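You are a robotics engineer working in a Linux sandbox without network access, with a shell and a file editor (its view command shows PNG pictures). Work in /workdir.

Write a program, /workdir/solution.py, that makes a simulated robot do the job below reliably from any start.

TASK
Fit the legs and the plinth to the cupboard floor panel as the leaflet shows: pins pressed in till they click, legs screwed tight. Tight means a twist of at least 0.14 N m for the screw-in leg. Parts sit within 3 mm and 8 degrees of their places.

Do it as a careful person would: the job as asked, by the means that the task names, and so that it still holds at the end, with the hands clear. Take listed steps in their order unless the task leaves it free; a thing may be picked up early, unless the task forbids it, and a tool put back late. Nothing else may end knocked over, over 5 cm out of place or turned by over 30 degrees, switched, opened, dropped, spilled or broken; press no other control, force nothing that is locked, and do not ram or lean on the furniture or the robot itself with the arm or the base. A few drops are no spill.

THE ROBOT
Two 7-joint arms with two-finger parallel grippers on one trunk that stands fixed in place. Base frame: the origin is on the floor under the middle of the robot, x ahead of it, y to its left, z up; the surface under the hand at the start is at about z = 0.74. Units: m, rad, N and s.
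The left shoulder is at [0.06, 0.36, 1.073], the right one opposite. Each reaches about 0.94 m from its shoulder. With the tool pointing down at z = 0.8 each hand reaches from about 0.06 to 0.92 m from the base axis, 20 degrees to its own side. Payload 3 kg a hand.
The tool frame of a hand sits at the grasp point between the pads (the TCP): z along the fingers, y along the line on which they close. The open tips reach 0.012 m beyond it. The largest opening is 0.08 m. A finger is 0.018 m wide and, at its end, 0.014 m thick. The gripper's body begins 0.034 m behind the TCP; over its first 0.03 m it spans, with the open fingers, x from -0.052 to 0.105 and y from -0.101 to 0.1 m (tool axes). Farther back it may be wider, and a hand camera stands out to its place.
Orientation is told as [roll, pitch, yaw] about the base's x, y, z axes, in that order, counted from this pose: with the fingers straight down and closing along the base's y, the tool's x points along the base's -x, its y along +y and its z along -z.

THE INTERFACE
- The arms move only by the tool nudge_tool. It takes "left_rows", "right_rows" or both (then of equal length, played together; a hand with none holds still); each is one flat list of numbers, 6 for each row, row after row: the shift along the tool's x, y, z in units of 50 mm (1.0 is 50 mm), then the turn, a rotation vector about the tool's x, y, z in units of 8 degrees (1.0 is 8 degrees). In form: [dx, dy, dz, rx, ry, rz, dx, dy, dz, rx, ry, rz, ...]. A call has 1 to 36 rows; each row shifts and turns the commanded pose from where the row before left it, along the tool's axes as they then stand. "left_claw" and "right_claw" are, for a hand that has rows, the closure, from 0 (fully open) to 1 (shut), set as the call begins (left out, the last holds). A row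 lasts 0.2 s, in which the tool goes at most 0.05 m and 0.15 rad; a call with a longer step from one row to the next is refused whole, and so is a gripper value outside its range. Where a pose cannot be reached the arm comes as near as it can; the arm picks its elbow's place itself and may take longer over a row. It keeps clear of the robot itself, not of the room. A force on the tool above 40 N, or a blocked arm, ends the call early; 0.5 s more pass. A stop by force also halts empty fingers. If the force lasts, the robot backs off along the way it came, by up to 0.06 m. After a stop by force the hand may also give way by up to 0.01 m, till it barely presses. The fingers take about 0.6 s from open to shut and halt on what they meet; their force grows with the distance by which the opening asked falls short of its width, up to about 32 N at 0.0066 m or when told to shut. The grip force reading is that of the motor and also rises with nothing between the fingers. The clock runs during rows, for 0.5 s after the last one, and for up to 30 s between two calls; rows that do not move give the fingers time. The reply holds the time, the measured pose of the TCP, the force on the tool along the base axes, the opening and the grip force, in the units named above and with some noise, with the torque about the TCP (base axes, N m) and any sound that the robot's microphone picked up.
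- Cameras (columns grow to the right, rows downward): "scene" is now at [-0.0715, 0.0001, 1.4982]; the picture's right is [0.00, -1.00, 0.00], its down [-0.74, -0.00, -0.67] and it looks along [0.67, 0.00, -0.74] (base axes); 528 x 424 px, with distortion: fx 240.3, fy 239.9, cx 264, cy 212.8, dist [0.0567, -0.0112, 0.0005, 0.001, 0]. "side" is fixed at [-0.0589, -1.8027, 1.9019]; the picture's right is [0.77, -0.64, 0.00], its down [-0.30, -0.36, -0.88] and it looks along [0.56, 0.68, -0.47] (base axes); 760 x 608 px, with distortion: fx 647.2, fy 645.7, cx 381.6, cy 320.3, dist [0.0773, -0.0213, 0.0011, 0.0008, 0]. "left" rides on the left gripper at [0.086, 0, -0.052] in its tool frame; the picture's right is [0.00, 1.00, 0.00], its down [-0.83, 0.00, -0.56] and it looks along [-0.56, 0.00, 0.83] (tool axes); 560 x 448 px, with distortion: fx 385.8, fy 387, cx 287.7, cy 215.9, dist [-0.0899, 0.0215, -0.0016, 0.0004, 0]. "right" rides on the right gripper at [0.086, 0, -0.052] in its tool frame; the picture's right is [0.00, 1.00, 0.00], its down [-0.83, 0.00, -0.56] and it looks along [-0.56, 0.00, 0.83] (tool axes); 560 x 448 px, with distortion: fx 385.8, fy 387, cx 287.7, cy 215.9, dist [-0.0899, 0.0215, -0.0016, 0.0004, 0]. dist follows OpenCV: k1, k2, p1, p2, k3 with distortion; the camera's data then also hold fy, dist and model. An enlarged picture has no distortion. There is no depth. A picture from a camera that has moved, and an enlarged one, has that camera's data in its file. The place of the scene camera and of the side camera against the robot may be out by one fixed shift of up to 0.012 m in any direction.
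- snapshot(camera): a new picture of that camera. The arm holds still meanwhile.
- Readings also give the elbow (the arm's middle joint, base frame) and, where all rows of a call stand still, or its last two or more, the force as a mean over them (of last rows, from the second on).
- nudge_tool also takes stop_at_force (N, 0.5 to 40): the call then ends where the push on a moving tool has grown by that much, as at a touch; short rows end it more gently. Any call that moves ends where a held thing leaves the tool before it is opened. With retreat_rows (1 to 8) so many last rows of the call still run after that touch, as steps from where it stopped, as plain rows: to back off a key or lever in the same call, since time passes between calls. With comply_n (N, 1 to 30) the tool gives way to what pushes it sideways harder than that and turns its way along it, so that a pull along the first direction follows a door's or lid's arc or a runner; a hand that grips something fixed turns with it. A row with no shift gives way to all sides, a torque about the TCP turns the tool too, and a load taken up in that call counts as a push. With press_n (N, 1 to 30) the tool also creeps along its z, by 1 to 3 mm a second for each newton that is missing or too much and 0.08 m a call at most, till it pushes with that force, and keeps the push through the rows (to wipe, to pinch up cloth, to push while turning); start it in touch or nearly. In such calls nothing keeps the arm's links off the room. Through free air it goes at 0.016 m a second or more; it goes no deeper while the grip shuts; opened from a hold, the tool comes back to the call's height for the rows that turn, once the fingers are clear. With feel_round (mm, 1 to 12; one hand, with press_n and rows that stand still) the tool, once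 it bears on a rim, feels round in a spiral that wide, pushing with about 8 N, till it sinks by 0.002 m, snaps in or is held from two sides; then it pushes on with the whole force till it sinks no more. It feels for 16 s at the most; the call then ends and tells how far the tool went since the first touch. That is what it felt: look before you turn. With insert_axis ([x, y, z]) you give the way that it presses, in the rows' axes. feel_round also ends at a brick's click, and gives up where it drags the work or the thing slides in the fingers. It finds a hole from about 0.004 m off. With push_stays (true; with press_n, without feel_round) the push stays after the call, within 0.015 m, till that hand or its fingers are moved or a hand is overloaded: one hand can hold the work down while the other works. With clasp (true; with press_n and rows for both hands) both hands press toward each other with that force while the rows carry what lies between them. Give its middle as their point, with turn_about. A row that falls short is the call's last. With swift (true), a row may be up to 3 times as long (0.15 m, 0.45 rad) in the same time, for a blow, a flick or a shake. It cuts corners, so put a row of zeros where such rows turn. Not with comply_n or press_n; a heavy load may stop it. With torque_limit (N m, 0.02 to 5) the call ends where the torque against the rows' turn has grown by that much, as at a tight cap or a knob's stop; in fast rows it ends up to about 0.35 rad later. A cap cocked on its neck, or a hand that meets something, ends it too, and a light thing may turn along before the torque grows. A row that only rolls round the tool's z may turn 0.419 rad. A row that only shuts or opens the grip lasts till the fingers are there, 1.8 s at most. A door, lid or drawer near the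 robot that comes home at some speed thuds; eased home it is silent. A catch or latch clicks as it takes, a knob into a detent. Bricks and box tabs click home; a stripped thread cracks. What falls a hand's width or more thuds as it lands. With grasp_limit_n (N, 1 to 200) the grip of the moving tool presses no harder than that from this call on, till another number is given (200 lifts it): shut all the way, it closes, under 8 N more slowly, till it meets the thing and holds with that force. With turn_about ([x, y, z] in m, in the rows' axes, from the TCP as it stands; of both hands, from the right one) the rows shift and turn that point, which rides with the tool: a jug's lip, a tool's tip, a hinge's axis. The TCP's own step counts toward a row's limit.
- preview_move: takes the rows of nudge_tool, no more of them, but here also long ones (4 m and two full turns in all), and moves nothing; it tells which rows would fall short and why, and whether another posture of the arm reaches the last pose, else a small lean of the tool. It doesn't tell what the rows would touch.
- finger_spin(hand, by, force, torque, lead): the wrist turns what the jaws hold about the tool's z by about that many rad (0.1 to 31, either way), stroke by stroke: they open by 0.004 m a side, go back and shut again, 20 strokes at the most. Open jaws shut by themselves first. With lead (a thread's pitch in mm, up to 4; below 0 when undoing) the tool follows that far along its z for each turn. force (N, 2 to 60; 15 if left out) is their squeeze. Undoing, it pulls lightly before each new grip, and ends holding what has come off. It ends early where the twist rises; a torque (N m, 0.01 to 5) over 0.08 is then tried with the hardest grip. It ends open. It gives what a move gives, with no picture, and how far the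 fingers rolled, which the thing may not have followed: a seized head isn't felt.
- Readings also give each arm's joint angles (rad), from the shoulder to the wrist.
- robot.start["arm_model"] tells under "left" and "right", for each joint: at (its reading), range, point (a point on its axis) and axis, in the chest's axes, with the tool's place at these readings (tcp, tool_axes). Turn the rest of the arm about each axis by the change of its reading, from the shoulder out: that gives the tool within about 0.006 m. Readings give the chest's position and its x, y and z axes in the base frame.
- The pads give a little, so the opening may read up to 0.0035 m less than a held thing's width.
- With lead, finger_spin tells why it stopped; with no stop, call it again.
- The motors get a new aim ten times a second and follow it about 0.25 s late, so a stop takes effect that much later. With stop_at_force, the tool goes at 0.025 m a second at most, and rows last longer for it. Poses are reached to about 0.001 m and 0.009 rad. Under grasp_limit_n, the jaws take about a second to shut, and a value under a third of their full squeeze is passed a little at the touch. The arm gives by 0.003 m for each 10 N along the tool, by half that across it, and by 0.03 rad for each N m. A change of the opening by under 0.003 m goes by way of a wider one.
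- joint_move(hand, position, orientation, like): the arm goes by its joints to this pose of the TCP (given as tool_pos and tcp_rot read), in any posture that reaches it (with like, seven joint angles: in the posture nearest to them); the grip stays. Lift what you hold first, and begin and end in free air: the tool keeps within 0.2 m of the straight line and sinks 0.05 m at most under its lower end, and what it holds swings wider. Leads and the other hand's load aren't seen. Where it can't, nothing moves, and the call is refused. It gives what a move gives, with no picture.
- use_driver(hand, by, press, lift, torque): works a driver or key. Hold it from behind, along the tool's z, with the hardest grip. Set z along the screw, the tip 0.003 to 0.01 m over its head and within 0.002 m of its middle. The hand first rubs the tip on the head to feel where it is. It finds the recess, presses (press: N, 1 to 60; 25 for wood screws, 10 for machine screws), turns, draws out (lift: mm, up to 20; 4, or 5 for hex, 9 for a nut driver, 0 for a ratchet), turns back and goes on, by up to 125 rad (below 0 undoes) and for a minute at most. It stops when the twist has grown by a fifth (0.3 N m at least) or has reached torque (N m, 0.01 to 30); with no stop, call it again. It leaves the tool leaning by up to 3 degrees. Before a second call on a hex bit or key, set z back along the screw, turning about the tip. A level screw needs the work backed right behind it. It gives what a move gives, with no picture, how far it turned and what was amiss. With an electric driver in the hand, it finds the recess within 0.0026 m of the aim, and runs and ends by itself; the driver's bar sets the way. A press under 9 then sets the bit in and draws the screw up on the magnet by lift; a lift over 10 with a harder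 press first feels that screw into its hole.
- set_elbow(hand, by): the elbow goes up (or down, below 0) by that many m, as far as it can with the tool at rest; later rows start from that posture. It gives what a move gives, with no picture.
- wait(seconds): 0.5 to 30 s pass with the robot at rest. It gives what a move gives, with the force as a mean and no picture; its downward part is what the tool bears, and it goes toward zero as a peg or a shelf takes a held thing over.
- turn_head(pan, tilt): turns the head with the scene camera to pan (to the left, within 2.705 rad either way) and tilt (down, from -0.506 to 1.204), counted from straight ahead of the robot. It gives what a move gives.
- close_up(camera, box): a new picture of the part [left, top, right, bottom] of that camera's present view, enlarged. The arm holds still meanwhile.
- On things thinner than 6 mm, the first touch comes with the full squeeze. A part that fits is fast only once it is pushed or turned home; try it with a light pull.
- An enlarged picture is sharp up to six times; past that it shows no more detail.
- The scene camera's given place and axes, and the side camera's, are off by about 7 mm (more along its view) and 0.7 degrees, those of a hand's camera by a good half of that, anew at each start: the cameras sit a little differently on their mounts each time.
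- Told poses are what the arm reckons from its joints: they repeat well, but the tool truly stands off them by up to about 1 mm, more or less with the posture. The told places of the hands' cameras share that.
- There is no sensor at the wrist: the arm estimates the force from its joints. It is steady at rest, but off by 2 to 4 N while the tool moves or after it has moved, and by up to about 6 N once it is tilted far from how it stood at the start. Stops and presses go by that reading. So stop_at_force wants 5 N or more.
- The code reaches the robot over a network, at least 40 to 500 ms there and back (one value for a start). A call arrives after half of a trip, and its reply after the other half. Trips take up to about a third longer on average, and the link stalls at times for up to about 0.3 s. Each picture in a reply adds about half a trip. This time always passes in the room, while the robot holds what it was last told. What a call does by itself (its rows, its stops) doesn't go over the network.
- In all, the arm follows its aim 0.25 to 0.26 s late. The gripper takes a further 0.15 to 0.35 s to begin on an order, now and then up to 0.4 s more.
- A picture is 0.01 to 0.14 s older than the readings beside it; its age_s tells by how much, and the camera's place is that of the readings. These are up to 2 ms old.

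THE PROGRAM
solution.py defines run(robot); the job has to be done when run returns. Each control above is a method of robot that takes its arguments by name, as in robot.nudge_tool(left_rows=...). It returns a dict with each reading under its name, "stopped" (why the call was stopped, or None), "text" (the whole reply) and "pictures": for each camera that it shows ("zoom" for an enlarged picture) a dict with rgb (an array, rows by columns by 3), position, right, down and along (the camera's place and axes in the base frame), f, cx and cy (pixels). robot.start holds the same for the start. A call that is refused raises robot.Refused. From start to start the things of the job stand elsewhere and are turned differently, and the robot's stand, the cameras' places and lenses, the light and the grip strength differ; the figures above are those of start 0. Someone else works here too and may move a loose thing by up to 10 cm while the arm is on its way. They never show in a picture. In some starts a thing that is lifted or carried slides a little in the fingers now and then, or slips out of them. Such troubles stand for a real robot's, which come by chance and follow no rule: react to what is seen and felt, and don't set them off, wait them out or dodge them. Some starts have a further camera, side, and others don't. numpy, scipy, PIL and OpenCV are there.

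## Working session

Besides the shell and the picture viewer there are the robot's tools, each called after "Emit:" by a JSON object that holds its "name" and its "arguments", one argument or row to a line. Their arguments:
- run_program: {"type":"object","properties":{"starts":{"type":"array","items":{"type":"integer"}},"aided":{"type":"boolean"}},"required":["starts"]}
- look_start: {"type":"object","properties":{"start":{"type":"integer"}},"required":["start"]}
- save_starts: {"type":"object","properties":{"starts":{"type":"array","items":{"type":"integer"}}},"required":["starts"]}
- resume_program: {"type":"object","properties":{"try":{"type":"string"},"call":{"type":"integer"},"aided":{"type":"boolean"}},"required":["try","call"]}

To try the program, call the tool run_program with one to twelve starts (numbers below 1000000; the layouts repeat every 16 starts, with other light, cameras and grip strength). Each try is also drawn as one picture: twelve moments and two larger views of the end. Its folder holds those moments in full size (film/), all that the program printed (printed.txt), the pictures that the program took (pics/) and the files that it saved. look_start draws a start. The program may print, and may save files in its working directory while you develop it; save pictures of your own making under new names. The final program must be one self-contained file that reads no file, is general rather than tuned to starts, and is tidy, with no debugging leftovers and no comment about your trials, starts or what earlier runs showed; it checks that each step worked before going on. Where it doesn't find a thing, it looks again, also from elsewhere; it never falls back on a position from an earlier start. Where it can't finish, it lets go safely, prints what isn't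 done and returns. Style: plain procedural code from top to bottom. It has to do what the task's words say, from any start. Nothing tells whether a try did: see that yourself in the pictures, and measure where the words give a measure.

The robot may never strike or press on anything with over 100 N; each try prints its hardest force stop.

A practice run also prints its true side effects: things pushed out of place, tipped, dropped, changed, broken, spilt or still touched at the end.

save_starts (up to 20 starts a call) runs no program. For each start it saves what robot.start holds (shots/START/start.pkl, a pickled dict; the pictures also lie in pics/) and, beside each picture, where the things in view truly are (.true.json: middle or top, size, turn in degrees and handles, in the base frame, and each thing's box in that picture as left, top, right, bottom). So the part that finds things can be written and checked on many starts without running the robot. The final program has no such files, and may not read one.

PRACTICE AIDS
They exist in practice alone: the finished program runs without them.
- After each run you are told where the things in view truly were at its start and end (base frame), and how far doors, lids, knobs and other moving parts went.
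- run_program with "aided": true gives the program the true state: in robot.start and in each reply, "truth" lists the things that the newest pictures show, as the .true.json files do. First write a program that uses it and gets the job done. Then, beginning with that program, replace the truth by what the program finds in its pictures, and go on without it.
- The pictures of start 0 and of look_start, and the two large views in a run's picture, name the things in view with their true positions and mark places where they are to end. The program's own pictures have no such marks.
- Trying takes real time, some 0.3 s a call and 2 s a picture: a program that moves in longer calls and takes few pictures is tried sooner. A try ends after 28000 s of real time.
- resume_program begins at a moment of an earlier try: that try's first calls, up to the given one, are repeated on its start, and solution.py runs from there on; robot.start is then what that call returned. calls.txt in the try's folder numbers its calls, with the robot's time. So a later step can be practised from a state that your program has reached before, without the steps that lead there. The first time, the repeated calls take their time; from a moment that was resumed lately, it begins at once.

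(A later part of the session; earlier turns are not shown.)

View /workdir/v/o.png

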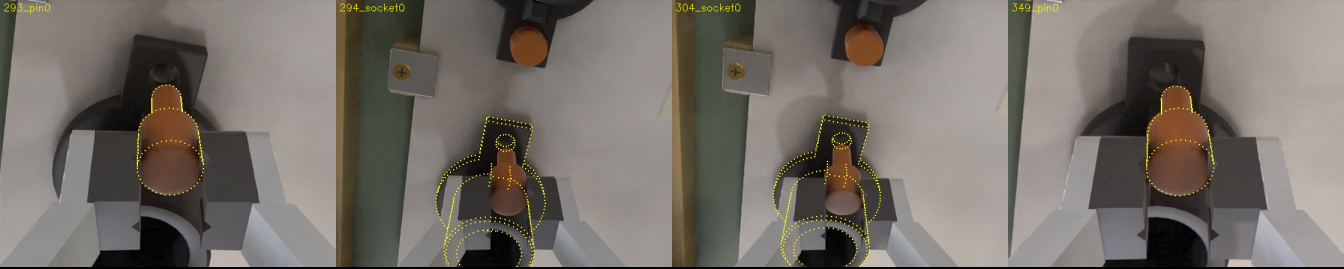

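```bash
cd /workdir; ls; wc -l src/*.py; cat build.sh; cat src/l_hand.py
```

```text
build.sh
dev
pics
runs
shots
solution.py
src
start0
v
   82 src/a_head.py
  137 src/b_shape.py
  146 src/c_arm.py
  103 src/d_edge.py
   99 src/e_parts.py
   74 src/f_view.py
  265 src/g_find.py
   64 src/h_room.py
  185 src/i_move.py
  103 src/j_survey.py
  327 src/k_plan.py
  396 src/l_hand.py
 1981 total
#!/bin/sh
cd /workdir; if [ "$1" = final ]; then cat src/*.py > solution.py; else cat src/*.py dev/trace.py > solution.py; fi; python -m pyflakes solution.py 2>/dev/null; python -c "import ast;ast.parse(open('solution.py').read())"; wc -l solution.py
# ---------------------------------------------------------------- taking, passing and putting down

def other_arm(world, arm):
    return world.arms[arm is world.arms[0]]


def close_view(arm, kind, T):
    return picture(arm, carry(T, kind.middle), 2 * kind.radius + 30 * MM)


def measure_grip(world, arm, more_views=()):
    """See how the part sits in the fingers; it may have slid along the pads or turned between them."""
    thing = arm.held
    views = [close_view(arm, thing.kind, thing.pose)] + list(more_views)
    tool = tool_of(arm)
    best, grade = refit(world, thing, thing.pose, views, tool, (0.7, 0.7, 0.7, 0.3, 1, 1), (2.5, 1.5, 1, 0.7))
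    slides = [(0, 0, 0), (0, 6, 0), (5, 0, 0), (-5, 0, 0), (0, 0, 15), (0, 0, -15)][:1 if grade > 0.7 else 6]
    fits = [refit(world, thing, tool @ pose([x * MM, 0, z * MM]) @ turn(1, tilt * DEG) @ arm.grip, views, tool,
                  (5, 0.7, 5, 0.5, 10, 5), (8, 6, 4, 2.5, 1.5, 1, 0.7)) for x, z, tilt in slides]
    best, grade = max([(best, grade + 0.07)] + fits, key=lambda fit: fit[1])
    if grade > 0.45:
        thing.pose, arm.grip = best, inverse(tool) @ best
    return grade > 0.45


def check_grip(world, arm, more_views=()):
    if not measure_grip(world, arm, more_views):
        raise Setback("the %s isn't seen properly in the %s hand" % (arm.held.kind.name, arm.hand))


def close_in(world, arm, thing, T, n):
    """From the standoff, go in with grasp number n and shut the fingers on the part."""
    grasps = world.grasps[thing.kind.name]
    target = T @ grasps.approach[n]
    settle(arm, target @ back(STANDOFF))
    for short, step in ((8 * MM, 0.01), (0, 0.005)):
        move(arm, [target @ back(short)], step, stop_at_force=9)
        if pose_gap(tool_of(arm), target @ back(short))[0] > 2.5 * MM:
            break
    else:
        stay(arm, opening=0)
        if -3.5 * MM < arm.opening - grasps.width[n] < 2 * MM:
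            offset = pose_step(inverse(tool_of(arm)) @ target) * [1, 0, 1, 0, 1, 1]
            arm.held, arm.width, arm.grip = thing, arm.opening, step_pose(offset) @ inverse(grasps.tool[n])
            return
        stay(arm, opening=grasps.opening[n])
    world.failed.append(target)
    move(arm, [target @ back(STANDOFF)], 0.015)
    raise Setback("the %s hand got no hold of a %s" % (arm.hand, thing.kind.name))


def pick_up(world, route):
    arm, thing, n, T = route.arm, route.thing, route.grasp, route.start
    kind, grasps = thing.kind, world.grasps[thing.kind.name]
    standoff = grasps.approach[n] @ back(STANDOFF)
    travel(world, arm, shifted(T @ standoff, 0.07 * UP), grasps.opening[n])
    views = [picture(arm)]
    review(world, views)
    if world.trails:
        raise Setback("something has been moved")
    T = confirm(world, thing, T, views)
    glide(arm, [T @ standoff], 0.02, stop_at_force=12)
    thing.origin = T = confirm(world, thing, T, views + [close_view(arm, kind, T)])
    try:
        close_in(world, arm, thing, T, n)
    except Setback:
        forget(world, thing)
        raise
    here = aim_of(arm)
    out = UP if T[2, 2] > 0.995 or kind is PLINTH else -here[:3, 2]
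    reply = move(arm, [shifted(here, 32 * MM * out)], 0.008, stop_at_force=16)
    if reply["stopped"]:
        world.failed.append(here)
        move(arm, [here], 0.008, stop_at_force=10)
        let_go(arm)
        forget(world, thing)
        raise Setback("a %s doesn't come free" % kind.name)
    glide(arm, [shifted(here, 32 * MM * out + 30 * MM * UP)], 0.02)
    check_grip(world, arm)


def let_go(arm, slack=SLACK):
    """Open the fingers a little and draw them back."""
    arm.held = None
    stay(arm, 2, min(arm.width + slack + 1 * MM, 0.08))
    clear = aim_of(arm) @ back(STANDOFF)
    if move(arm, [clear, clear], 0.012)["stopped"]:
        glide(arm, [clear], 0.012)
    correct_aim(arm)


def hand_over(world, route):
    """Pass the part to the other hand, which takes it in a better way."""
    giver, taker, thing = route.arm, other_arm(world, route.arm), route.thing
    grasps, m = world.grasps[thing.kind.name], route.second
    travel(world, giver, route.meeting @ inverse(giver.grip))
    check_grip(world, giver)
    T, views = thing.pose, []
    travel(world, taker, T @ grasps.tool[m] @ back(0.1), grasps.width[m] + 2 * SLACK)
    for distance in (0.08, STANDOFF):
        glide(taker, [T @ grasps.tool[m] @ back(distance)], 0.02)
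        views.append(close_view(taker, thing.kind, T))
        T, grade = refit(world, thing, T, views, T, (2, 2, 2, 1.5, 1.5, 1.5))
    stay(giver)
    if grade < 0.45:
        raise Setback("the %s hand doesn't see the %s that it is to take" % (taker.hand, thing.kind.name))
    close_in(world, taker, thing, T, m)
    let_go(giver, 2 * SLACK)
    glide(giver, [aim_of(giver) @ back(0.055)], 0.03)
    rest(world, giver)
    check_grip(world, taker)
    return taker


def unload(arm, idle, way=UP):
    """Ease off till the hand barely presses; idle is the force that is read in free air."""
    for _ in range(3):
        if arm.force[2] - idle[2] > 4:
            move(arm, [shifted(aim_of(arm), (arm.force[2] - idle[2] - 2) / 1.9 * MM * way)])
    correct_aim(arm)


def set_down(world, arm, spot):
    thing = arm.held
    travel(world, arm, shifted(spot, 16 * MM * UP) @ inverse(arm.grip))
    deeper = 3.3 * MM if measure_grip(world, arm) else 10 * MM
    settle(arm, shifted(spot, 8 * MM * UP) @ inverse(arm.grip))
    idle = arm.force
    move(arm, [shifted(spot, -deeper * UP) @ inverse(arm.grip)], 0.003, stop_at_force=5)
    unload(arm, idle)
    thing.moves += 1
    let_go(arm)
    confirm(world, thing, spot, [close_view(arm, thing.kind, spot)])


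def lay_aside(world, arm):
    """Put the held part down on a free spot: standing if the grip allows it, else as it lay."""
    room = make_room(world, arm.held)
    for attitude in (np.eye(4), pose(axes=arm.held.origin[:3, :3])):
        spots = parkings(world, room, arm.held, attitude, ())
        spot = best_parking(world, room, spots, HANDS.index(arm.hand), inverse(arm.grip), arm.width)[1]
        if spot is not None:
            return set_down(world, arm, spot)
    set_down(world, arm, arm.held.origin)


# ---------------------------------------------------------------- fitting the parts

TIGHT = 0.25


def seated(kind, T, goal):
    distance, angle = mismatch(kind, T, goal)
    return distance < 3 * MM and abs(T[2, 3] - goal[2, 3]) < 2 * MM and angle < 6 * DEG


def socket_under(world, place, views, pinned):
    """The socket at a place, with its pose brought up to date; till it is pinned it may have been turned."""
    socket = min((t for t in world.things if t.kind is SOCKET and t.fitted), key=lambda t: pose_gap(t.pose, place)[0])
    starts = [socket.goal] if pinned else [socket.pose @ turn(2, twist * DEG) for twist in (0, 9, -9, 18, -18, 27, -27)]
    fits = [refit(world, socket, T, views, T, (1, 1, 0.5, 0.3, 0.3, 0.1 if pinned else 2)) for T in starts]
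    T, grade = max([(fits[0][0], fits[0][1] + 0.04)] + fits[1:], key=lambda fit: fit[1])
    socket.pose = T if grade > 0.5 else starts[0]
    if not pinned and not seated(SOCKET, socket.pose, socket.goal):
        socket.fitted = False
        raise Setback("a socket has turned out of its place")
    return socket


def line_up(world, arm, target):
    """Hold the part over its place and look at both. Gives the target as its mouth lies, and as its seat lies."""
    kind, helper = arm.held.kind, other_arm(world, arm)
    above = shifted(target, (kind.entry + min(0.8 * kind.radius, 40 * MM)) * UP)
    travel(world, arm, above @ inverse(arm.grip))
    if kind is PLINTH:
        end = carry(above, [0, 0.1 if helper.hand == "left" else -0.1, 0.03])
        try:
            views = look(world, [helper], end, 0.28, np.sign(end[1]) * -70 * DEG, 48 * DEG)
        except Setback:
            views = []
        check_grip(world, arm, views)
    else:
        check_grip(world, arm)
    if kind in (SOCKET, PLINTH):
        return target, target
    socket = socket_under(world, target, [picture(arm, target[:3, 3], 0.12)], kind is not PIN)
    off = (socket.pose[:3, 3] - socket.goal[:3, 3]) * [1, 1, 0]
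    mouth = shifted(socket.goal, off) @ turn(2, heading(socket.pose) - heading(socket.goal)) @ inverse(socket.goal) @ target
    return mouth, shifted(mouth, target[:3, 3] + off - mouth[:3, 3])


def rise(arm, target):
    """How high the held part is over its seat."""
    return arm.held.pose[2, 3] - target[2, 3]


def yielding(arm):
    """The way in which the arm gives under a push from below: up, and a little outward."""
    return UP + 0.3 * unit((arm.tool[:3, 3] - arm.points[0]) * [1, 1, 0])


def press(arm, force, **options):
    """Push down with that force; gives the reply's text."""
    way = -UP if "feel_round" in options else -unit(yielding(arm))
    return stay(arm, 3, press_n=force, insert_axis=(way @ arm.tool[:3, :3]).tolist(), **options)["text"]


def insert(world, arm, target):
    """Lower the part into its place, feeling for the hole if it bears on the rim. Gives "clicked", "in" or None."""
    kind = arm.held.kind
    mouth, target = line_up(world, arm, target)
    settle(arm, shifted(mouth, (kind.entry + 5 * MM) * UP) @ inverse(arm.grip))
    idle, seat, entered = arm.force, shifted(target, kind.thread * UP), (kind.entry - 2 * MM) * UP
    stops = [shifted(mouth, entered), shifted(target, entered), shifted(seat, -3 * MM * UP)]
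    heard = move(arm, [T @ inverse(arm.grip) for T in stops], 0.004, stop_at_force=7)["text"]
    height = np.inf
    if 5.5 * MM < rise(arm, seat) < (kind.entry - kind.thread - 4 * MM):
        heard += press(arm, 10)
    while 5.5 * MM < rise(arm, seat) < height - 3 * MM and "snap" not in heard:
        height = rise(arm, seat)
        heard += press(arm, 14, feel_round=2.5)
    if rise(arm, seat) < 5.5 * MM or "snap" in heard:
        heard += press(arm, kind.push)
    height = rise(arm, seat)
    unload(arm, idle, yielding(arm))
    if kind is PIN and "snap" not in heard and measure_grip(world, arm):
        height = rise(arm, seat)
    if "snap" in heard or height < (5.5 if kind is PIN else 2) * MM:
        return "clicked" if "snap" in heard else "in"
    move(arm, [shifted(aim_of(arm), (kind.entry + 8 * MM - rise(arm, target)) * UP)], 0.008, stop_at_force=20)


def press_home(arm, target):
    """Push on a pin with the shut fingertips; tells whether it clicked."""
    axes = aim_of(arm)[:3, :3]
    over = pose(carry(target, (PIN.hi[2] + 9 * MM) * UP), axes) @ back(12 * MM)
    glide(arm, [shifted(over, 25 * MM * UP), over], 0.012, opening=0)
    heard = move(arm, [shifted(over, -5 * MM * UP)], 0.003, stop_at_force=6)["text"] + press(arm, 30) + press(arm, 30)
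    glide(arm, [over, over @ back(30 * MM)], 0.012)
    glide(arm, [aim_of(arm)] * 3, opening=0.03)
    return "snap" in heard


def screw_tight(world, arm, target):
    """Turn the leg till the twist has risen and the leg is seen to sit down on its socket."""
    leg, arm.held = arm.held, None
    for _ in range(4):
        grasp = pose(carry(leg.pose, [0, 0, 62 * MM]), swung(tool_of(arm), UP, -UP)[:3, :3])
        distance, angle = pose_gap(grasp, tool_of(arm))
        if angle > 1.5 * DEG or distance > 1.5 * MM:
            stay(arm, opening=0.07)
            settle(arm, grasp)
        reply = take_readings(arm, arm.robot.finger_spin(hand=arm.hand, by=31, force=20, torque=TIGHT, lead=4))
        arm.aim, views = arm.tool, [close_view(arm, LEG, leg.pose)]
        fits = [refit(world, leg, shifted(target, z * MM * UP), views, target, (0.7, 0.7, 3, 0.5, 0.5, 5)) for z in (0, 4, 8, 12)]
        leg.pose, grade = max(fits, key=lambda fit: fit[1])
        if grade < 0.35:
            return False
        if "torque asked for" in reply["text"] and seated(LEG, leg.pose, target):
            return True
    return False


def check_seat(world, arm, thing, target):
    """See that a part sits in its place, from more sides if it doesn't show well."""
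    views = [close_view(arm, thing.kind, target)]
    glide(arm, [shifted(aim_of(arm), 0.06 * UP)])
    views.append(picture(arm))
    for yaw in (-150, -30, 90, None):
        thing.pose, grade = refit(world, thing, target, views, target, (1.5, 1.5, 1, 0.5, 0.5, 3), (2.5, 1.5, 1, 0.7))
        if grade > 0.55 and seated(thing.kind, thing.pose, thing.goal):
            return
        if yaw is not None:
            views += look(world, [arm], centre_of(thing), 0.18 + thing.kind.radius, yaw * DEG, 30 * DEG)
    forget(world, thing)
    raise Setback("a %s doesn't sit right" % thing.kind.name)


def fit(world, arm, route):
    """Put the held part into its place and see that it sits there."""
    thing, target, outcome = route.thing, route.target, None
    for _ in range(3):
        outcome = outcome or insert(world, arm, target)
    if not outcome:
        world.failed.append(target @ inverse(arm.grip))
        raise Setback("a %s doesn't go into its place" % thing.kind.name)
    thing.goal = route.goal
    thing.fitted = screw_tight(world, arm, target) if thing.kind is LEG else outcome == "clicked"
    let_go(arm, 2 * SLACK if thing.kind is LEG else SLACK)
    if thing.kind is PIN and not thing.fitted:
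        thing.fitted = press_home(arm, target)
    if thing.fitted:
        thing.pose = target
    elif thing.kind is LEG:
        confirm(world, thing, thing.pose, [close_view(arm, LEG, thing.pose)])
        print("Not done: a leg is in its socket but didn't come tight")
    else:
        check_seat(world, arm, thing, target)
    thing.fitted = True


# ---------------------------------------------------------------- the job

def open_goals(world, goals):
    return [goal for goal in goals if not any(t.fitted and t.goal is goal for t in world.things)]


def recover(world):
    """After a setback: empty the hands with care, and look for what has gone astray."""
    for arm in sorted(world.arms, key=lambda a: a.held is not None):
        take_readings(arm, world.robot.wait(seconds=0.5))
        if slipped(arm):
            forget(world, arm.held, dropped=True)
            arm.held = None
        if arm.held:
            lay_aside(world, arm)
        elif not arm.resting:
            arm.aim = arm.tool
            glide(arm, [aim_of(arm) @ back(STANDOFF)], 0.02)
    search(world)


def advance(world, kind, goals):
    """One move toward the step of the leaflet that is due."""
    route = next_route(world, [t for t in world.things if t.kind is kind and not t.fitted], goals)
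    if route is None:
        return False
    pick_up(world, route)
    arm = route.arm if route.meeting is None else hand_over(world, route)
    if route.goal is None:
        set_down(world, arm, route.target)
    else:
        fit(world, arm, route)
    return True


def set_up(world):
    """Find the panel, the true places of the cameras, and the parts."""
    find_bench(world)
    views = survey(world)
    for arm in world.arms:
        if calibrate(arm, [v for v in views if v.arm is arm]) < 0.45:
            raise Setback("the panel's edges aren't seen clearly")
    world.ground = fixed_heights(table_edge(views))
    take_stock(world, views)
    world.ready = True


def assemble(world):
    """Work through the leaflet move by move, till all is done or nothing helps any more."""
    setbacks, surveys = 0, 0
    for _ in range(80):
        due = [(kind, open_goals(world, goals)) for kind, goals in GOALS if open_goals(world, goals)]
        if not due or setbacks > 5 or surveys > 2:
            return
        try:
            if setbacks:
                recover(world)
            if not world.ready:
                set_up(world)
            if not advance(world, *due[0]):
                surveys += 1
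                views = survey(world, surveys * 40 * DEG)
                world.ghosts += [t for t in world.things if not t.fitted]
                world.things = [t for t in world.things if t.fitted]
                take_stock(world, views)
            setbacks = 0
        except (Setback, world.robot.Refused) as setback:
            print("Setback:", setback)
            setbacks += 1


def withdraw(world, arm):
    """Leave on the bench what the hand still holds, and put the hand away."""
    try:
        if arm.held:
            lay_aside(world, arm)
    except (Setback, world.robot.Refused):
        if arm.held:
            move(arm, [shifted(aim_of(arm), -0.35 * UP)], 0.01, stop_at_force=6)
            let_go(arm)
    try:
        rest(world, arm)
    except (Setback, world.robot.Refused) as setback:
        print("Setback:", setback)


def run(robot):
    world = Record(robot=robot, arms=[make_arm(robot, hand) for hand in HANDS], ready=False, things=[], trails=[],
                   ghosts=[], missed=[], failed=[], ground=fixed_heights(0.255), grasps=grasp_tables())
    assemble(world)
    for arm in world.arms:
        withdraw(world, arm)
    for kind, goals in GOALS:
        if open_goals(world, goals):
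            print("Not done: %d x %s" % (len(open_goals(world, goals)), kind.name))
```

```bash
cd /workdir; cat src/a_head.py src/c_arm.py src/e_parts.py src/f_view.py
```

```text
"""Fit sockets, pins, ring clips, legs and the plinth to the cupboard floor panel, in the leaflet's order."""
from types import SimpleNamespace as Record

import cv2
import numpy as np
from scipy import ndimage
from scipy.spatial import ConvexHull
from scipy.spatial.transform import Rotation

MM = 0.001
DEG = np.pi / 180
HANDS = ("left", "right")
UP = np.array([0.0, 0.0, 1.0])


# ---------------------------------------------------------------- poses (4 x 4 matrices)

def pose(place=(0, 0, 0), axes=None):
    T = np.eye(4)
    T[:3, 3] = place
    if axes is not None:
        T[:3, :3] = axes
    return T


def turn(axis, angle):
    """A pose that turns about the x (0), y (1) or z (2) axis."""
    T = np.eye(4)
    i, j = (axis + 1) % 3, (axis + 2) % 3
    T[i, i] = T[j, j] = np.cos(angle)
    T[j, i] = np.sin(angle)
    T[i, j] = -T[j, i]
    return T


def step_pose(d):
    """The pose of a small step: three shifts and a rotation vector."""
    return pose(d[:3], cv2.Rodrigues(np.array(d[3:6], float))[0])


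def pose_step(T):
    return np.r_[T[:3, 3], Rotation.from_matrix(T[:3, :3]).as_rotvec()]


def inverse(T):
    return pose(-T[:3, 3] @ T[:3, :3], T[:3, :3].T)


def carry(T, points):
    return np.asarray(points) @ T[:3, :3].T + T[:3, 3]


def shifted(T, by):
    return pose(T[:3, 3] + by, T[:3, :3])


def unit(v):
    return v / np.maximum(np.linalg.norm(v, axis=-1, keepdims=True), 1e-12)


def angle_between(a, b):
    return float(np.arccos(np.clip(unit(a) @ unit(b), -1, 1)))


def wrapped(angle):
    return (angle + np.pi) % (2 * np.pi) - np.pi


def heading(T):
    return float(np.arctan2(T[1, 0], T[0, 0]))


def swung(T, axis, to):
    """The pose turned by the shortest way so that a direction (in its own axes) points as asked."""
    now = T[:3, :3] @ axis
    return pose(T[:3, 3], step_pose(np.r_[0, 0, 0, unit(np.cross(now, to)) * angle_between(now, to)])[:3, :3] @ T[:3, :3])


def upright(T):
    return swung(T, UP, UP)


# ---------------------------------------------------------------- the arms: reach, paths and calls

DOWNWARD = turn(1, np.pi)


def told_tool(reply, hand):
    axes = Rotation.from_euler("xyz", reply[hand + "_tcp_rot"]).as_matrix() @ DOWNWARD[:3, :3]
    return pose(reply[hand + "_tool_pos"], axes)


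def told_camera(picture):
    u, _, vt = np.linalg.svd(np.c_[picture["right"], picture["down"], picture["along"]])
    return pose(picture["position"], u @ vt)


def make_arm(robot, hand):
    start, model = robot.start, robot.start["arm_model"][hand]
    chest = pose(start["chest position"], np.array(start["chest axes"]).T)
    tool = told_tool(start, hand)
    return Record(robot=robot, hand=hand, tool=tool, aim=tool, joints=np.array(start[hand + "_joint angles"]),
                  opening=start[hand + "_opening"], force=np.zeros(3), held=None, grip=None, width=0, resting=False,
                  lens=inverse(tool) @ told_camera(start["pictures"][hand]), picture=start["pictures"][hand],
                  mount=np.eye(4), bench=np.eye(4), white=np.zeros(3),
                  at=np.array(model["at"]), limits=np.array(model["range"]),
                  points=carry(chest, model["point"]), axes=unit(np.array(model["axis"]) @ chest[:3, :3].T),
                  tool_at=chest @ pose(model["tcp"], np.array(model["tool_axes"]).T))


def forward(arm, joints):
    """For many sets of joint angles: the tool's poses, and each joint's place and axis."""
    n = len(joints)
    R, p = np.tile(np.eye(3), (n, 1, 1)), np.zeros((n, 3))
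    places, axes = np.zeros((n, 7, 3)), np.zeros((n, 7, 3))
    for i in range(7):
        places[:, i], axes[:, i] = R @ arm.points[i] + p, R @ arm.axes[i]
        K = np.cross(np.eye(3), arm.axes[i])
        angle = (joints[:, i] - arm.at[i])[:, None, None]
        R = R @ (np.eye(3) + np.sin(angle) * K + (1 - np.cos(angle)) * (K @ K))
        p = places[:, i] - R @ arm.points[i]
    tools = np.tile(np.eye(4), (n, 1, 1))
    tools[:, :3, :3], tools[:, :3, 3] = R @ arm.tool_at[:3, :3], R @ arm.tool_at[:3, 3] + p
    return tools, places, axes


def lean_and_yaw(tools):
    """Split orientations into a yaw of the downward tool and the lean (a rotation vector) that follows it."""
    z = tools[..., :3, 2]
    lean = unit(np.cross(-UP, z)) * np.arccos(np.clip(-z[..., 2:], -1, 1))
    x = Rotation.from_rotvec(-lean).apply(np.array(tools[..., :3, 0]))
    return lean, np.arctan2(-x[..., 1], -x[..., 0])


def bearing(arm, tools):
    """The direction from the shoulder to the wrist."""
    wrist = tools[..., :3, 3] - 0.2 * tools[..., :3, 2] - arm.points[0]
    return np.arctan2(wrist[..., 1], wrist[..., 0])


def solve_joints(arm, tools):
    """Joint angles (elbow up, wrist not flipped) for many tool poses, and how easy each is: below 0 it is too hard."""
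    low, high = arm.limits.T
    swing = bearing(arm, tools) - bearing(arm, arm.tool_at)
    roll = lean_and_yaw(tools)[1] - lean_and_yaw(arm.tool_at)[1] - swing
    joints = np.tile(arm.at, (len(tools), 1))
    joints[:, 0] += np.sign(arm.axes[0, 2]) * swing
    middle = (low[6] + high[6]) / 2
    joints[:, 6] = middle + wrapped(joints[:, 6] + np.sign(arm.axes[6, 2]) * roll - middle)
    give = np.array([1, 1, 0.25, 1, 1, 1, 1])
    for _ in range(22):
        now, places, axes = forward(arm, joints)
        error = np.c_[tools[:, :3, 3] - now[:, :3, 3],
                      0.3 * Rotation.from_matrix(tools[:, :3, :3] @ now[:, :3, :3].transpose(0, 2, 1)).as_rotvec()]
        J = np.concatenate([np.cross(axes, now[:, None, :3, 3] - places), 0.3 * axes], axis=2) * give[:, None]
        change = give * (J @ np.linalg.solve(J.transpose(0, 2, 1) @ J + 2e-4 * np.eye(6), error[..., None]))[..., 0]
        joints = joints + change / np.maximum(abs(change).max(axis=1, keepdims=True) / 0.4, 1)
        joints[:, 3] = np.clip(joints[:, 3], 0.55, high[3] + 0.2)
    ease = np.minimum(joints - low, high - joints).min(axis=1) - 0.12
    ease = np.min([ease, joints[:, 3] - 0.72, joints[:, 5]], axis=0)
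    return joints, np.where(np.linalg.norm(error, axis=1) < 1 * MM, ease, -1.0)


def reach_path(arm, stops, step=0.045):
    """Tool poses from the present aim through the stops, resting at each and rolling as the wrist's range allows."""
    tools = np.array([arm.aim] + list(stops))
    leans, yaws = lean_and_yaw(tools)
    rolls = np.r_[arm.joints[6], solve_joints(arm, tools[1:])[0][:, 6]] * np.sign(arm.axes[6, 2])
    path = []
    for i in range(len(stops)):
        yaw = wrapped(yaws[i + 1] - yaws[i])
        if abs(yaw) > 0.5:
            expected = rolls[i + 1] - rolls[i] + bearing(arm, tools[i + 1]) - bearing(arm, tools[i])
            yaw = expected + wrapped(yaw - expected)
        shift, lean = tools[i + 1, :3, 3] - tools[i, :3, 3], leans[i + 1] - leans[i]
        count = int(max(np.linalg.norm(shift) / step, (abs(yaw) + np.linalg.norm(lean)) / 0.14)) + 1
        for s in np.arange(1, count + 1) / count:
            path.append(step_pose(np.r_[tools[i, :3, 3] + s * shift, leans[i] + s * lean])
                        @ turn(2, yaws[i] + s * yaw) @ DOWNWARD)
        if i + 1 < len(stops) and count > 1:
            path.append(path[-1])
    return path


def as_rows(start, path):
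    steps = [pose_step(inverse(a) @ b) for a, b in zip([start] + path, path)]
    return [float(x) for d in steps for x in np.r_[d[:3] / 0.05, d[3:] / (8 * DEG)]]


def note_tool(arm, tool):
    arm.tool = tool
    if arm.held:
        arm.held.pose = inverse(arm.bench) @ tool @ arm.grip


def take_readings(arm, reply):
    note_tool(arm, told_tool(reply, arm.hand))
    arm.joints, arm.force = np.array(reply[arm.hand + "_joint angles"]), np.array(reply[arm.hand + "_wrist_force"])
    arm.opening = reply[arm.hand + "_opening"]
    return reply


def pose_gap(a, b):
    """The distance and the angle between two poses."""
    d = pose_step(inverse(a) @ b)
    return np.linalg.norm(d[:3]), np.linalg.norm(d[3:])


def follow(arm, path, claw=None, **options):
    """Send the tool along a path (told base frame) and keep track of the pose that the robot is left aiming at."""
    if claw is not None:
        options[arm.hand + "_claw"] = float(np.clip(claw, 0, 1))
    for k in range(0, len(path), 36):
        part = path[k:k + 36]
        reply = take_readings(arm, arm.robot.nudge_tool(**{arm.hand + "_rows": as_rows(arm.aim, part)}, **options))
        if "now the measured one" in reply["text"] or "out of reach" in reply["text"]:
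            arm.aim = arm.tool
        elif reply["stopped"]:
            way = unit(part[-1][:3, 3] - arm.aim[:3, 3])
            nearest = min([arm.aim] + part, key=lambda T: pose_gap(T, arm.tool)[0])
            arm.aim = shifted(nearest, way * (way @ (arm.tool[:3, 3] - nearest[:3, 3])))
        else:
            arm.aim = part[-1]
            continue
        break
    return reply


# ---------------------------------------------------------------- the parts, the bench and the hand
# The bench frame lies on the panel's top, in the middle of its holes: x away from the robot, y to its left.

def orientations(steepest, step, yaws):
    """Rotations that lean the z axis by up to that much in all directions, each with so many turns about it."""
    rings = [(lean, spread(0, 2 * np.pi, step * DEG / max(np.sin(lean), 0.01)))
             for lean in np.arange(0, steepest + 1, step) * DEG]
    return np.array([(turn(2, way) @ turn(1, lean) @ turn(2, yaw - way))[:3, :3] for lean, ways in rings
                     for way in ways for yaw in np.arange(yaws) * 2 * np.pi / yaws])


def make_kind(name, count, solids, cuts, spacing, fittings=(), **facts):
    """A kind of part. core: a ball inside it (x, y, z, radius in mm). turns: how it may lie."""
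    kind, body = make_shape(solids + list(fittings), cuts, spacing, spacing), make_shape(solids, cuts, spacing, 10)
    corners = body.edges[ConvexHull(body.edges).vertices].astype(np.float32)
    vars(kind).update(facts, name=name, count=count, body=body, corners=corners[::len(corners) // 100 + 1])
    return kind


SOCKET = make_kind(
    "socket", 4, [rod(27.8, 0, 4.3), rod(19, 4.3, 32), rod(19, 32, 33, top_radius=18), rod(7, -12, 0),
                  block(20, 46.6, -10.8, 10.8, 0, 4.3), block(17, 25.6, -4.5, 4.5, 1, 15.4)],
    [rod(13.5, 8, 33), rod(4.5, 0, 4.3, 37)], 2.0,
    colour="dark", core=(0, 0, 16, 14), rests=(8, 36), cell=4 * MM, turns=orientations(180, 36, 9), round=False,
    entry=12 * MM, thread=0, push=14)
PIN = make_kind(
    "pin", 4, [rod(7, 0, 11.5), rod(3.85, -15.1, 0), rod(2.95, -16, -15.1, top_radius=3.85)], [], 1.0,
    colour="orange", core=(0, 0, 5.8, 3), rests=(-10, 28), cell=2.5 * MM, turns=orientations(180, 22.5, 1), round=True,
    entry=16 * MM, thread=0, push=26)
CLIP = make_kind(
    "clip", 2, [rod(23.7, 0, 13.2), block(-46, -21, -8.9, 8.9, 0, 13.2)],
    [rod(19.65, 0, 13.2), rod(4.25, 0, 13.2, -38), block(15, 30, -5.1, 5.1, 0, 13.2)], 2.0,
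    colour="grey", core=(-27, 0, 6.6, 3), rests=(0, 20), cell=3 * MM, turns=orientations(25, 25, 16), round=False,
    entry=28.5 * MM, thread=0, push=8)
LEG = make_kind(
    "leg", 4, [rod(27.3, 56, 64.5), rod(27.3, 64.5, 66.5, top_radius=25.8), rod(15.9, 2, 56), rod(17.3, 0, 2),
               rod(10.5, -21.5, 0)], [rod(19.3, 66, 66.5)], 2.5,
    colour="dark", core=(0, 0, 35, 13), rests=(4, 62), cell=4 * MM, turns=orientations(180, 18, 1), round=True,
    entry=21.5 * MM, thread=12.6 * MM, push=6)
PLINTH = make_kind(
    "plinth", 1, [block(-16, 0, -148, 148, 0, 98)], [], 4.0,
    [s for y in (105, -105) for s in (block(0, 2, y - 12, y + 12, 22, 52), block(0, 17.5, y - 7, y + 7, 22, 33),
                                      rod(3.2, 10.5, 22, 11.7, y))],
    colour="oak", core=(-8, 0, 60, 5), rests=(45, 70), cell=6 * MM, turns=orientations(0, 15, 72), round=False,
    entry=7.2 * MM, thread=0, push=14)

SOCKET_HOLES = [(x, y) for x in (61.5, -61.5) for y in (105, -105)]
PIN_HOLES = [(x, y) for x in (24.5, -24.5) for y in (105, -105)]
PANEL = make_shape([block(-136.5, 103.5, -150, 150, -18, 0)],
                   [rod(7.5, -18, 0, *at) for at in SOCKET_HOLES] + [rod(3.9, -18, 0, *at) for at in PIN_HOLES],
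                   edge_spacing=6, skin_spacing=20)

# What is fixed round the panel: the three racks, the clamps and the blocks that steady the plinth.
TABLE = -18 * MM
SOCKET_RACK = block(-166.5, 38.5, 183, 340, -18, -2)
JIG = Record(cuts=[], solids=PANEL.solids + [
    SOCKET_RACK, block(-166.5, -6.5, -335, -190, -18, 8),
    block(23.5, 123.5, -290, -190, -18, -2), block(-9.5, 10.5, 141, 162, -18, 4), block(-9.5, 10.5, -162, -141, -18, 4),
    block(225, 420, -420, -151, -18, -12)
] + [block(x, x + 11, y - 12, y + 12, -18, -6) for x in (126, 157) for y in (60, -60)])
RACK_HOLES = [rod(r, -18, 8, x, y) for r, xs, ys in ((8.3, (-126.5, -18.5), (218, 305)), (13, (-131.5, -41.5), (-218, -305)),
                                                     (4.5, (48.5, 98.5), (-215, -265))) for x in xs for y in ys]
WORK_AREA = block(-212, 290, -440, 372, -18, 125)
CLUTTER = block(-168, 125, -570, -388, -18, 12)
OVERHANGS = [block(40, 480, 445, 600, -18, 272), block(272, 420, -490, -100, -18, 243)]


def finger_blocks(opening):
    """Both fingers in the tool's frame."""
    o = opening / 2 / MM
    return [block(-x, x, *sorted((side * (o + inner), side * (o + outer))), z0, z1) for side in (1, -1)
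            for x, inner, outer, z0, z1 in ((9, 0, 14, -7, 12), (10, 4, 20, -16, -7), (10.5, 8, 26, -36, -16))]


HAND_BODY = [block(-24, 24, -104, 104, -60, -33), block(-33, 33, -104, 104, -100, -60),
             block(-54, 0, -25, 25, -100, -42), block(58, 107, -21, 21, -85, -33), block(28, 97, -12, 12, -125, -68)]
WRIST = [rod(50, -130, -85), rod(72, -260, -130)]
BODY_CLOUD = np.vstack([make_shape(HAND_BODY, skin_spacing=10).skin, make_shape(WRIST, skin_spacing=17).skin])
FINGER_CLOUD = make_shape(finger_blocks(0)[:3], skin_spacing=4.7).skin

# The forearm's underside: balls, placed from the wrist toward the elbow and toward the arm's inner side.
FOREARM = np.array([(0, -5), (0, 40), (0, 80), (70, 0), (70, 75), (150, 0), (150, 60), (230, 0)]) * MM
BALL = 58 * MM * np.array([(turn(2, way) @ turn(1, lean))[:3, 2] for lean, count in ((2.85, 4), (2.35, 10), (1.7, 12))
                           for way in spread(0, 2 * np.pi, 2 * np.pi / count)])


def finger_cloud(opening):
    finger = FINGER_CLOUD + [0, opening / 2, 0]
    return np.vstack([finger, finger * [1, -1, 1]])


def hand_cloud(opening):
    return np.vstack([finger_cloud(opening), BODY_CLOUD])


def hand_shape(opening):
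    return Record(solids=finger_blocks(opening) + HAND_BODY + WRIST, cuts=[], middle=np.zeros(3), radius=0.25)


# ---------------------------------------------------------------- pictures, the panel and the cameras' true places

def make_view(arm, picture):
    view = Record(arm=arm, rgb=picture["rgb"], f=picture["f"], centre=np.array([picture["cx"], picture["cy"]]),
                  tones=cv2.GaussianBlur(picture["rgb"].astype(np.float32), (0, 0), 0.8), told=told_camera(picture),
                  fingers=Record(solids=finger_blocks(arm.opening), cuts=[]))
    place_view(view)
    return view


def place_view(view):
    """Set the poses of the view's camera and hand in the bench frame."""
    told = inverse(view.arm.bench) @ view.told
    view.camera, view.tool = told @ view.arm.mount, told @ inverse(view.arm.lens)


def white_mask(view):
    """The bright colourless surfaces of a picture."""
    least = view.tones.min(axis=2)
    shade = view.tones / np.median(view.tones[least >= np.percentile(least, 80)], axis=0)
    least, most = shade.min(axis=2), shade.max(axis=2)
    pale = cv2.GaussianBlur(np.clip(least - 1.5 * (most - least), 0, None), (0, 0), 1)
    mask = (pale > 0.5 * np.percentile(pale, 92)).astype(np.float32)
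    return cv2.morphologyEx(mask, cv2.MORPH_OPEN, np.ones((7, 7)))


def locate_panel(view, height):
    """The panel's rough pose in a view from above, and how well it fits (1 at best)."""
    cell = 3 * MM
    ticks = np.arange(-110, 111) * cell
    plain = np.stack(np.meshgrid(ticks, ticks, [0.0], indexing="ij"), -1)[:, :, 0]
    corner = np.r_[view.camera[:2, 3], height]
    uv = project(view, plain + corner)
    seen = np.where(in_frame(view, uv), 2 * sample(white_mask(view), uv) - 1, 0).astype(np.float32)
    patch = plain[35:-35, 35:-35]
    best = (0, None)
    for yaw in np.arange(-40, 41, 2) * DEG:
        flat = carry(turn(2, -yaw), patch)[..., :2]
        gap = np.maximum(PANEL.lo[:2] - flat, flat - PANEL.hi[:2]).max(axis=-1)
        pattern = np.where(gap < 0, 1.0, -1.0) * (gap < 18 * MM) * np.where(gap > -18 * MM, 1, 0.2)
        score = cv2.filter2D(seen, -1, pattern / abs(pattern).sum(), borderType=cv2.BORDER_CONSTANT)
        at = np.unravel_index(score.argmax(), score.shape)
        if score[at] > best[0]:
            best = (float(score[at]), pose(plain[at] + corner) @ turn(2, yaw))
    return best[::-1]


def calibrate(arm, views):
    """Fit the panel's pose and the camera's place on its mount to views of the panel. Gives the share of edges met."""
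    outline, face = make_shape(PANEL.solids, edge_spacing=4, skin_spacing=20), Record(**vars(PANEL))
    for shape in (outline, face):
        shape.edges, shape.ways = (a[shape.edges[:, 2] > -0.1 * MM] for a in (shape.edges, shape.ways))
    masks = [Record(**{**vars(v), "tones": cv2.blur(np.dstack([200 * white_mask(v)] * 3), (3, 3))}) for v in views]
    stiffness = np.r_[np.zeros(6), 4 / np.array([4 * MM] * 3 + [0.008] * 3) ** 2]
    for reach in (30, 20, 14, 10, 7, 5, 3, 2, 1.5, 1.5):
        shape, shown = (outline, masks) if reach > 2 else (face, views)
        matches = [m for m in (match_edges(shape, np.eye(4), v, reach * MM, []) for v in shown) if m]
        for width in (0.6, 0.45, 0.3):
            normal, right = np.diag(stiffness + 100.0), stiffness * np.r_[np.zeros(6), pose_step(arm.mount)]
            terms = [edge_terms(m, np.eye(4), width * reach * MM) for m in matches]
            for t in terms:
                slopes = np.c_[t.by_thing, t.by_camera]
                normal += slopes.T * t.weight @ slopes
                right += slopes.T * t.weight @ t.misfit
            change = -np.linalg.solve(normal, right)
            arm.bench, arm.mount = arm.bench @ step_pose(change[:6]), arm.mount @ step_pose(change[6:])
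            for v in views + masks:
                place_view(v)
    spots = np.stack(np.meshgrid(np.linspace(-0.12, 0.09, 15), np.linspace(-0.13, 0.13, 15), 0.0), -1).reshape(1, -1, 3)
    arm.white = np.median(np.vstack([sample(v.tones, project(v, spots))[in_frame(v, project(v, spots))]
                                     for v in views]), axis=0)
    return float(np.minimum(np.concatenate([t.support for t in terms]) / 0.5, 1).mean()) if matches else 0.0
```

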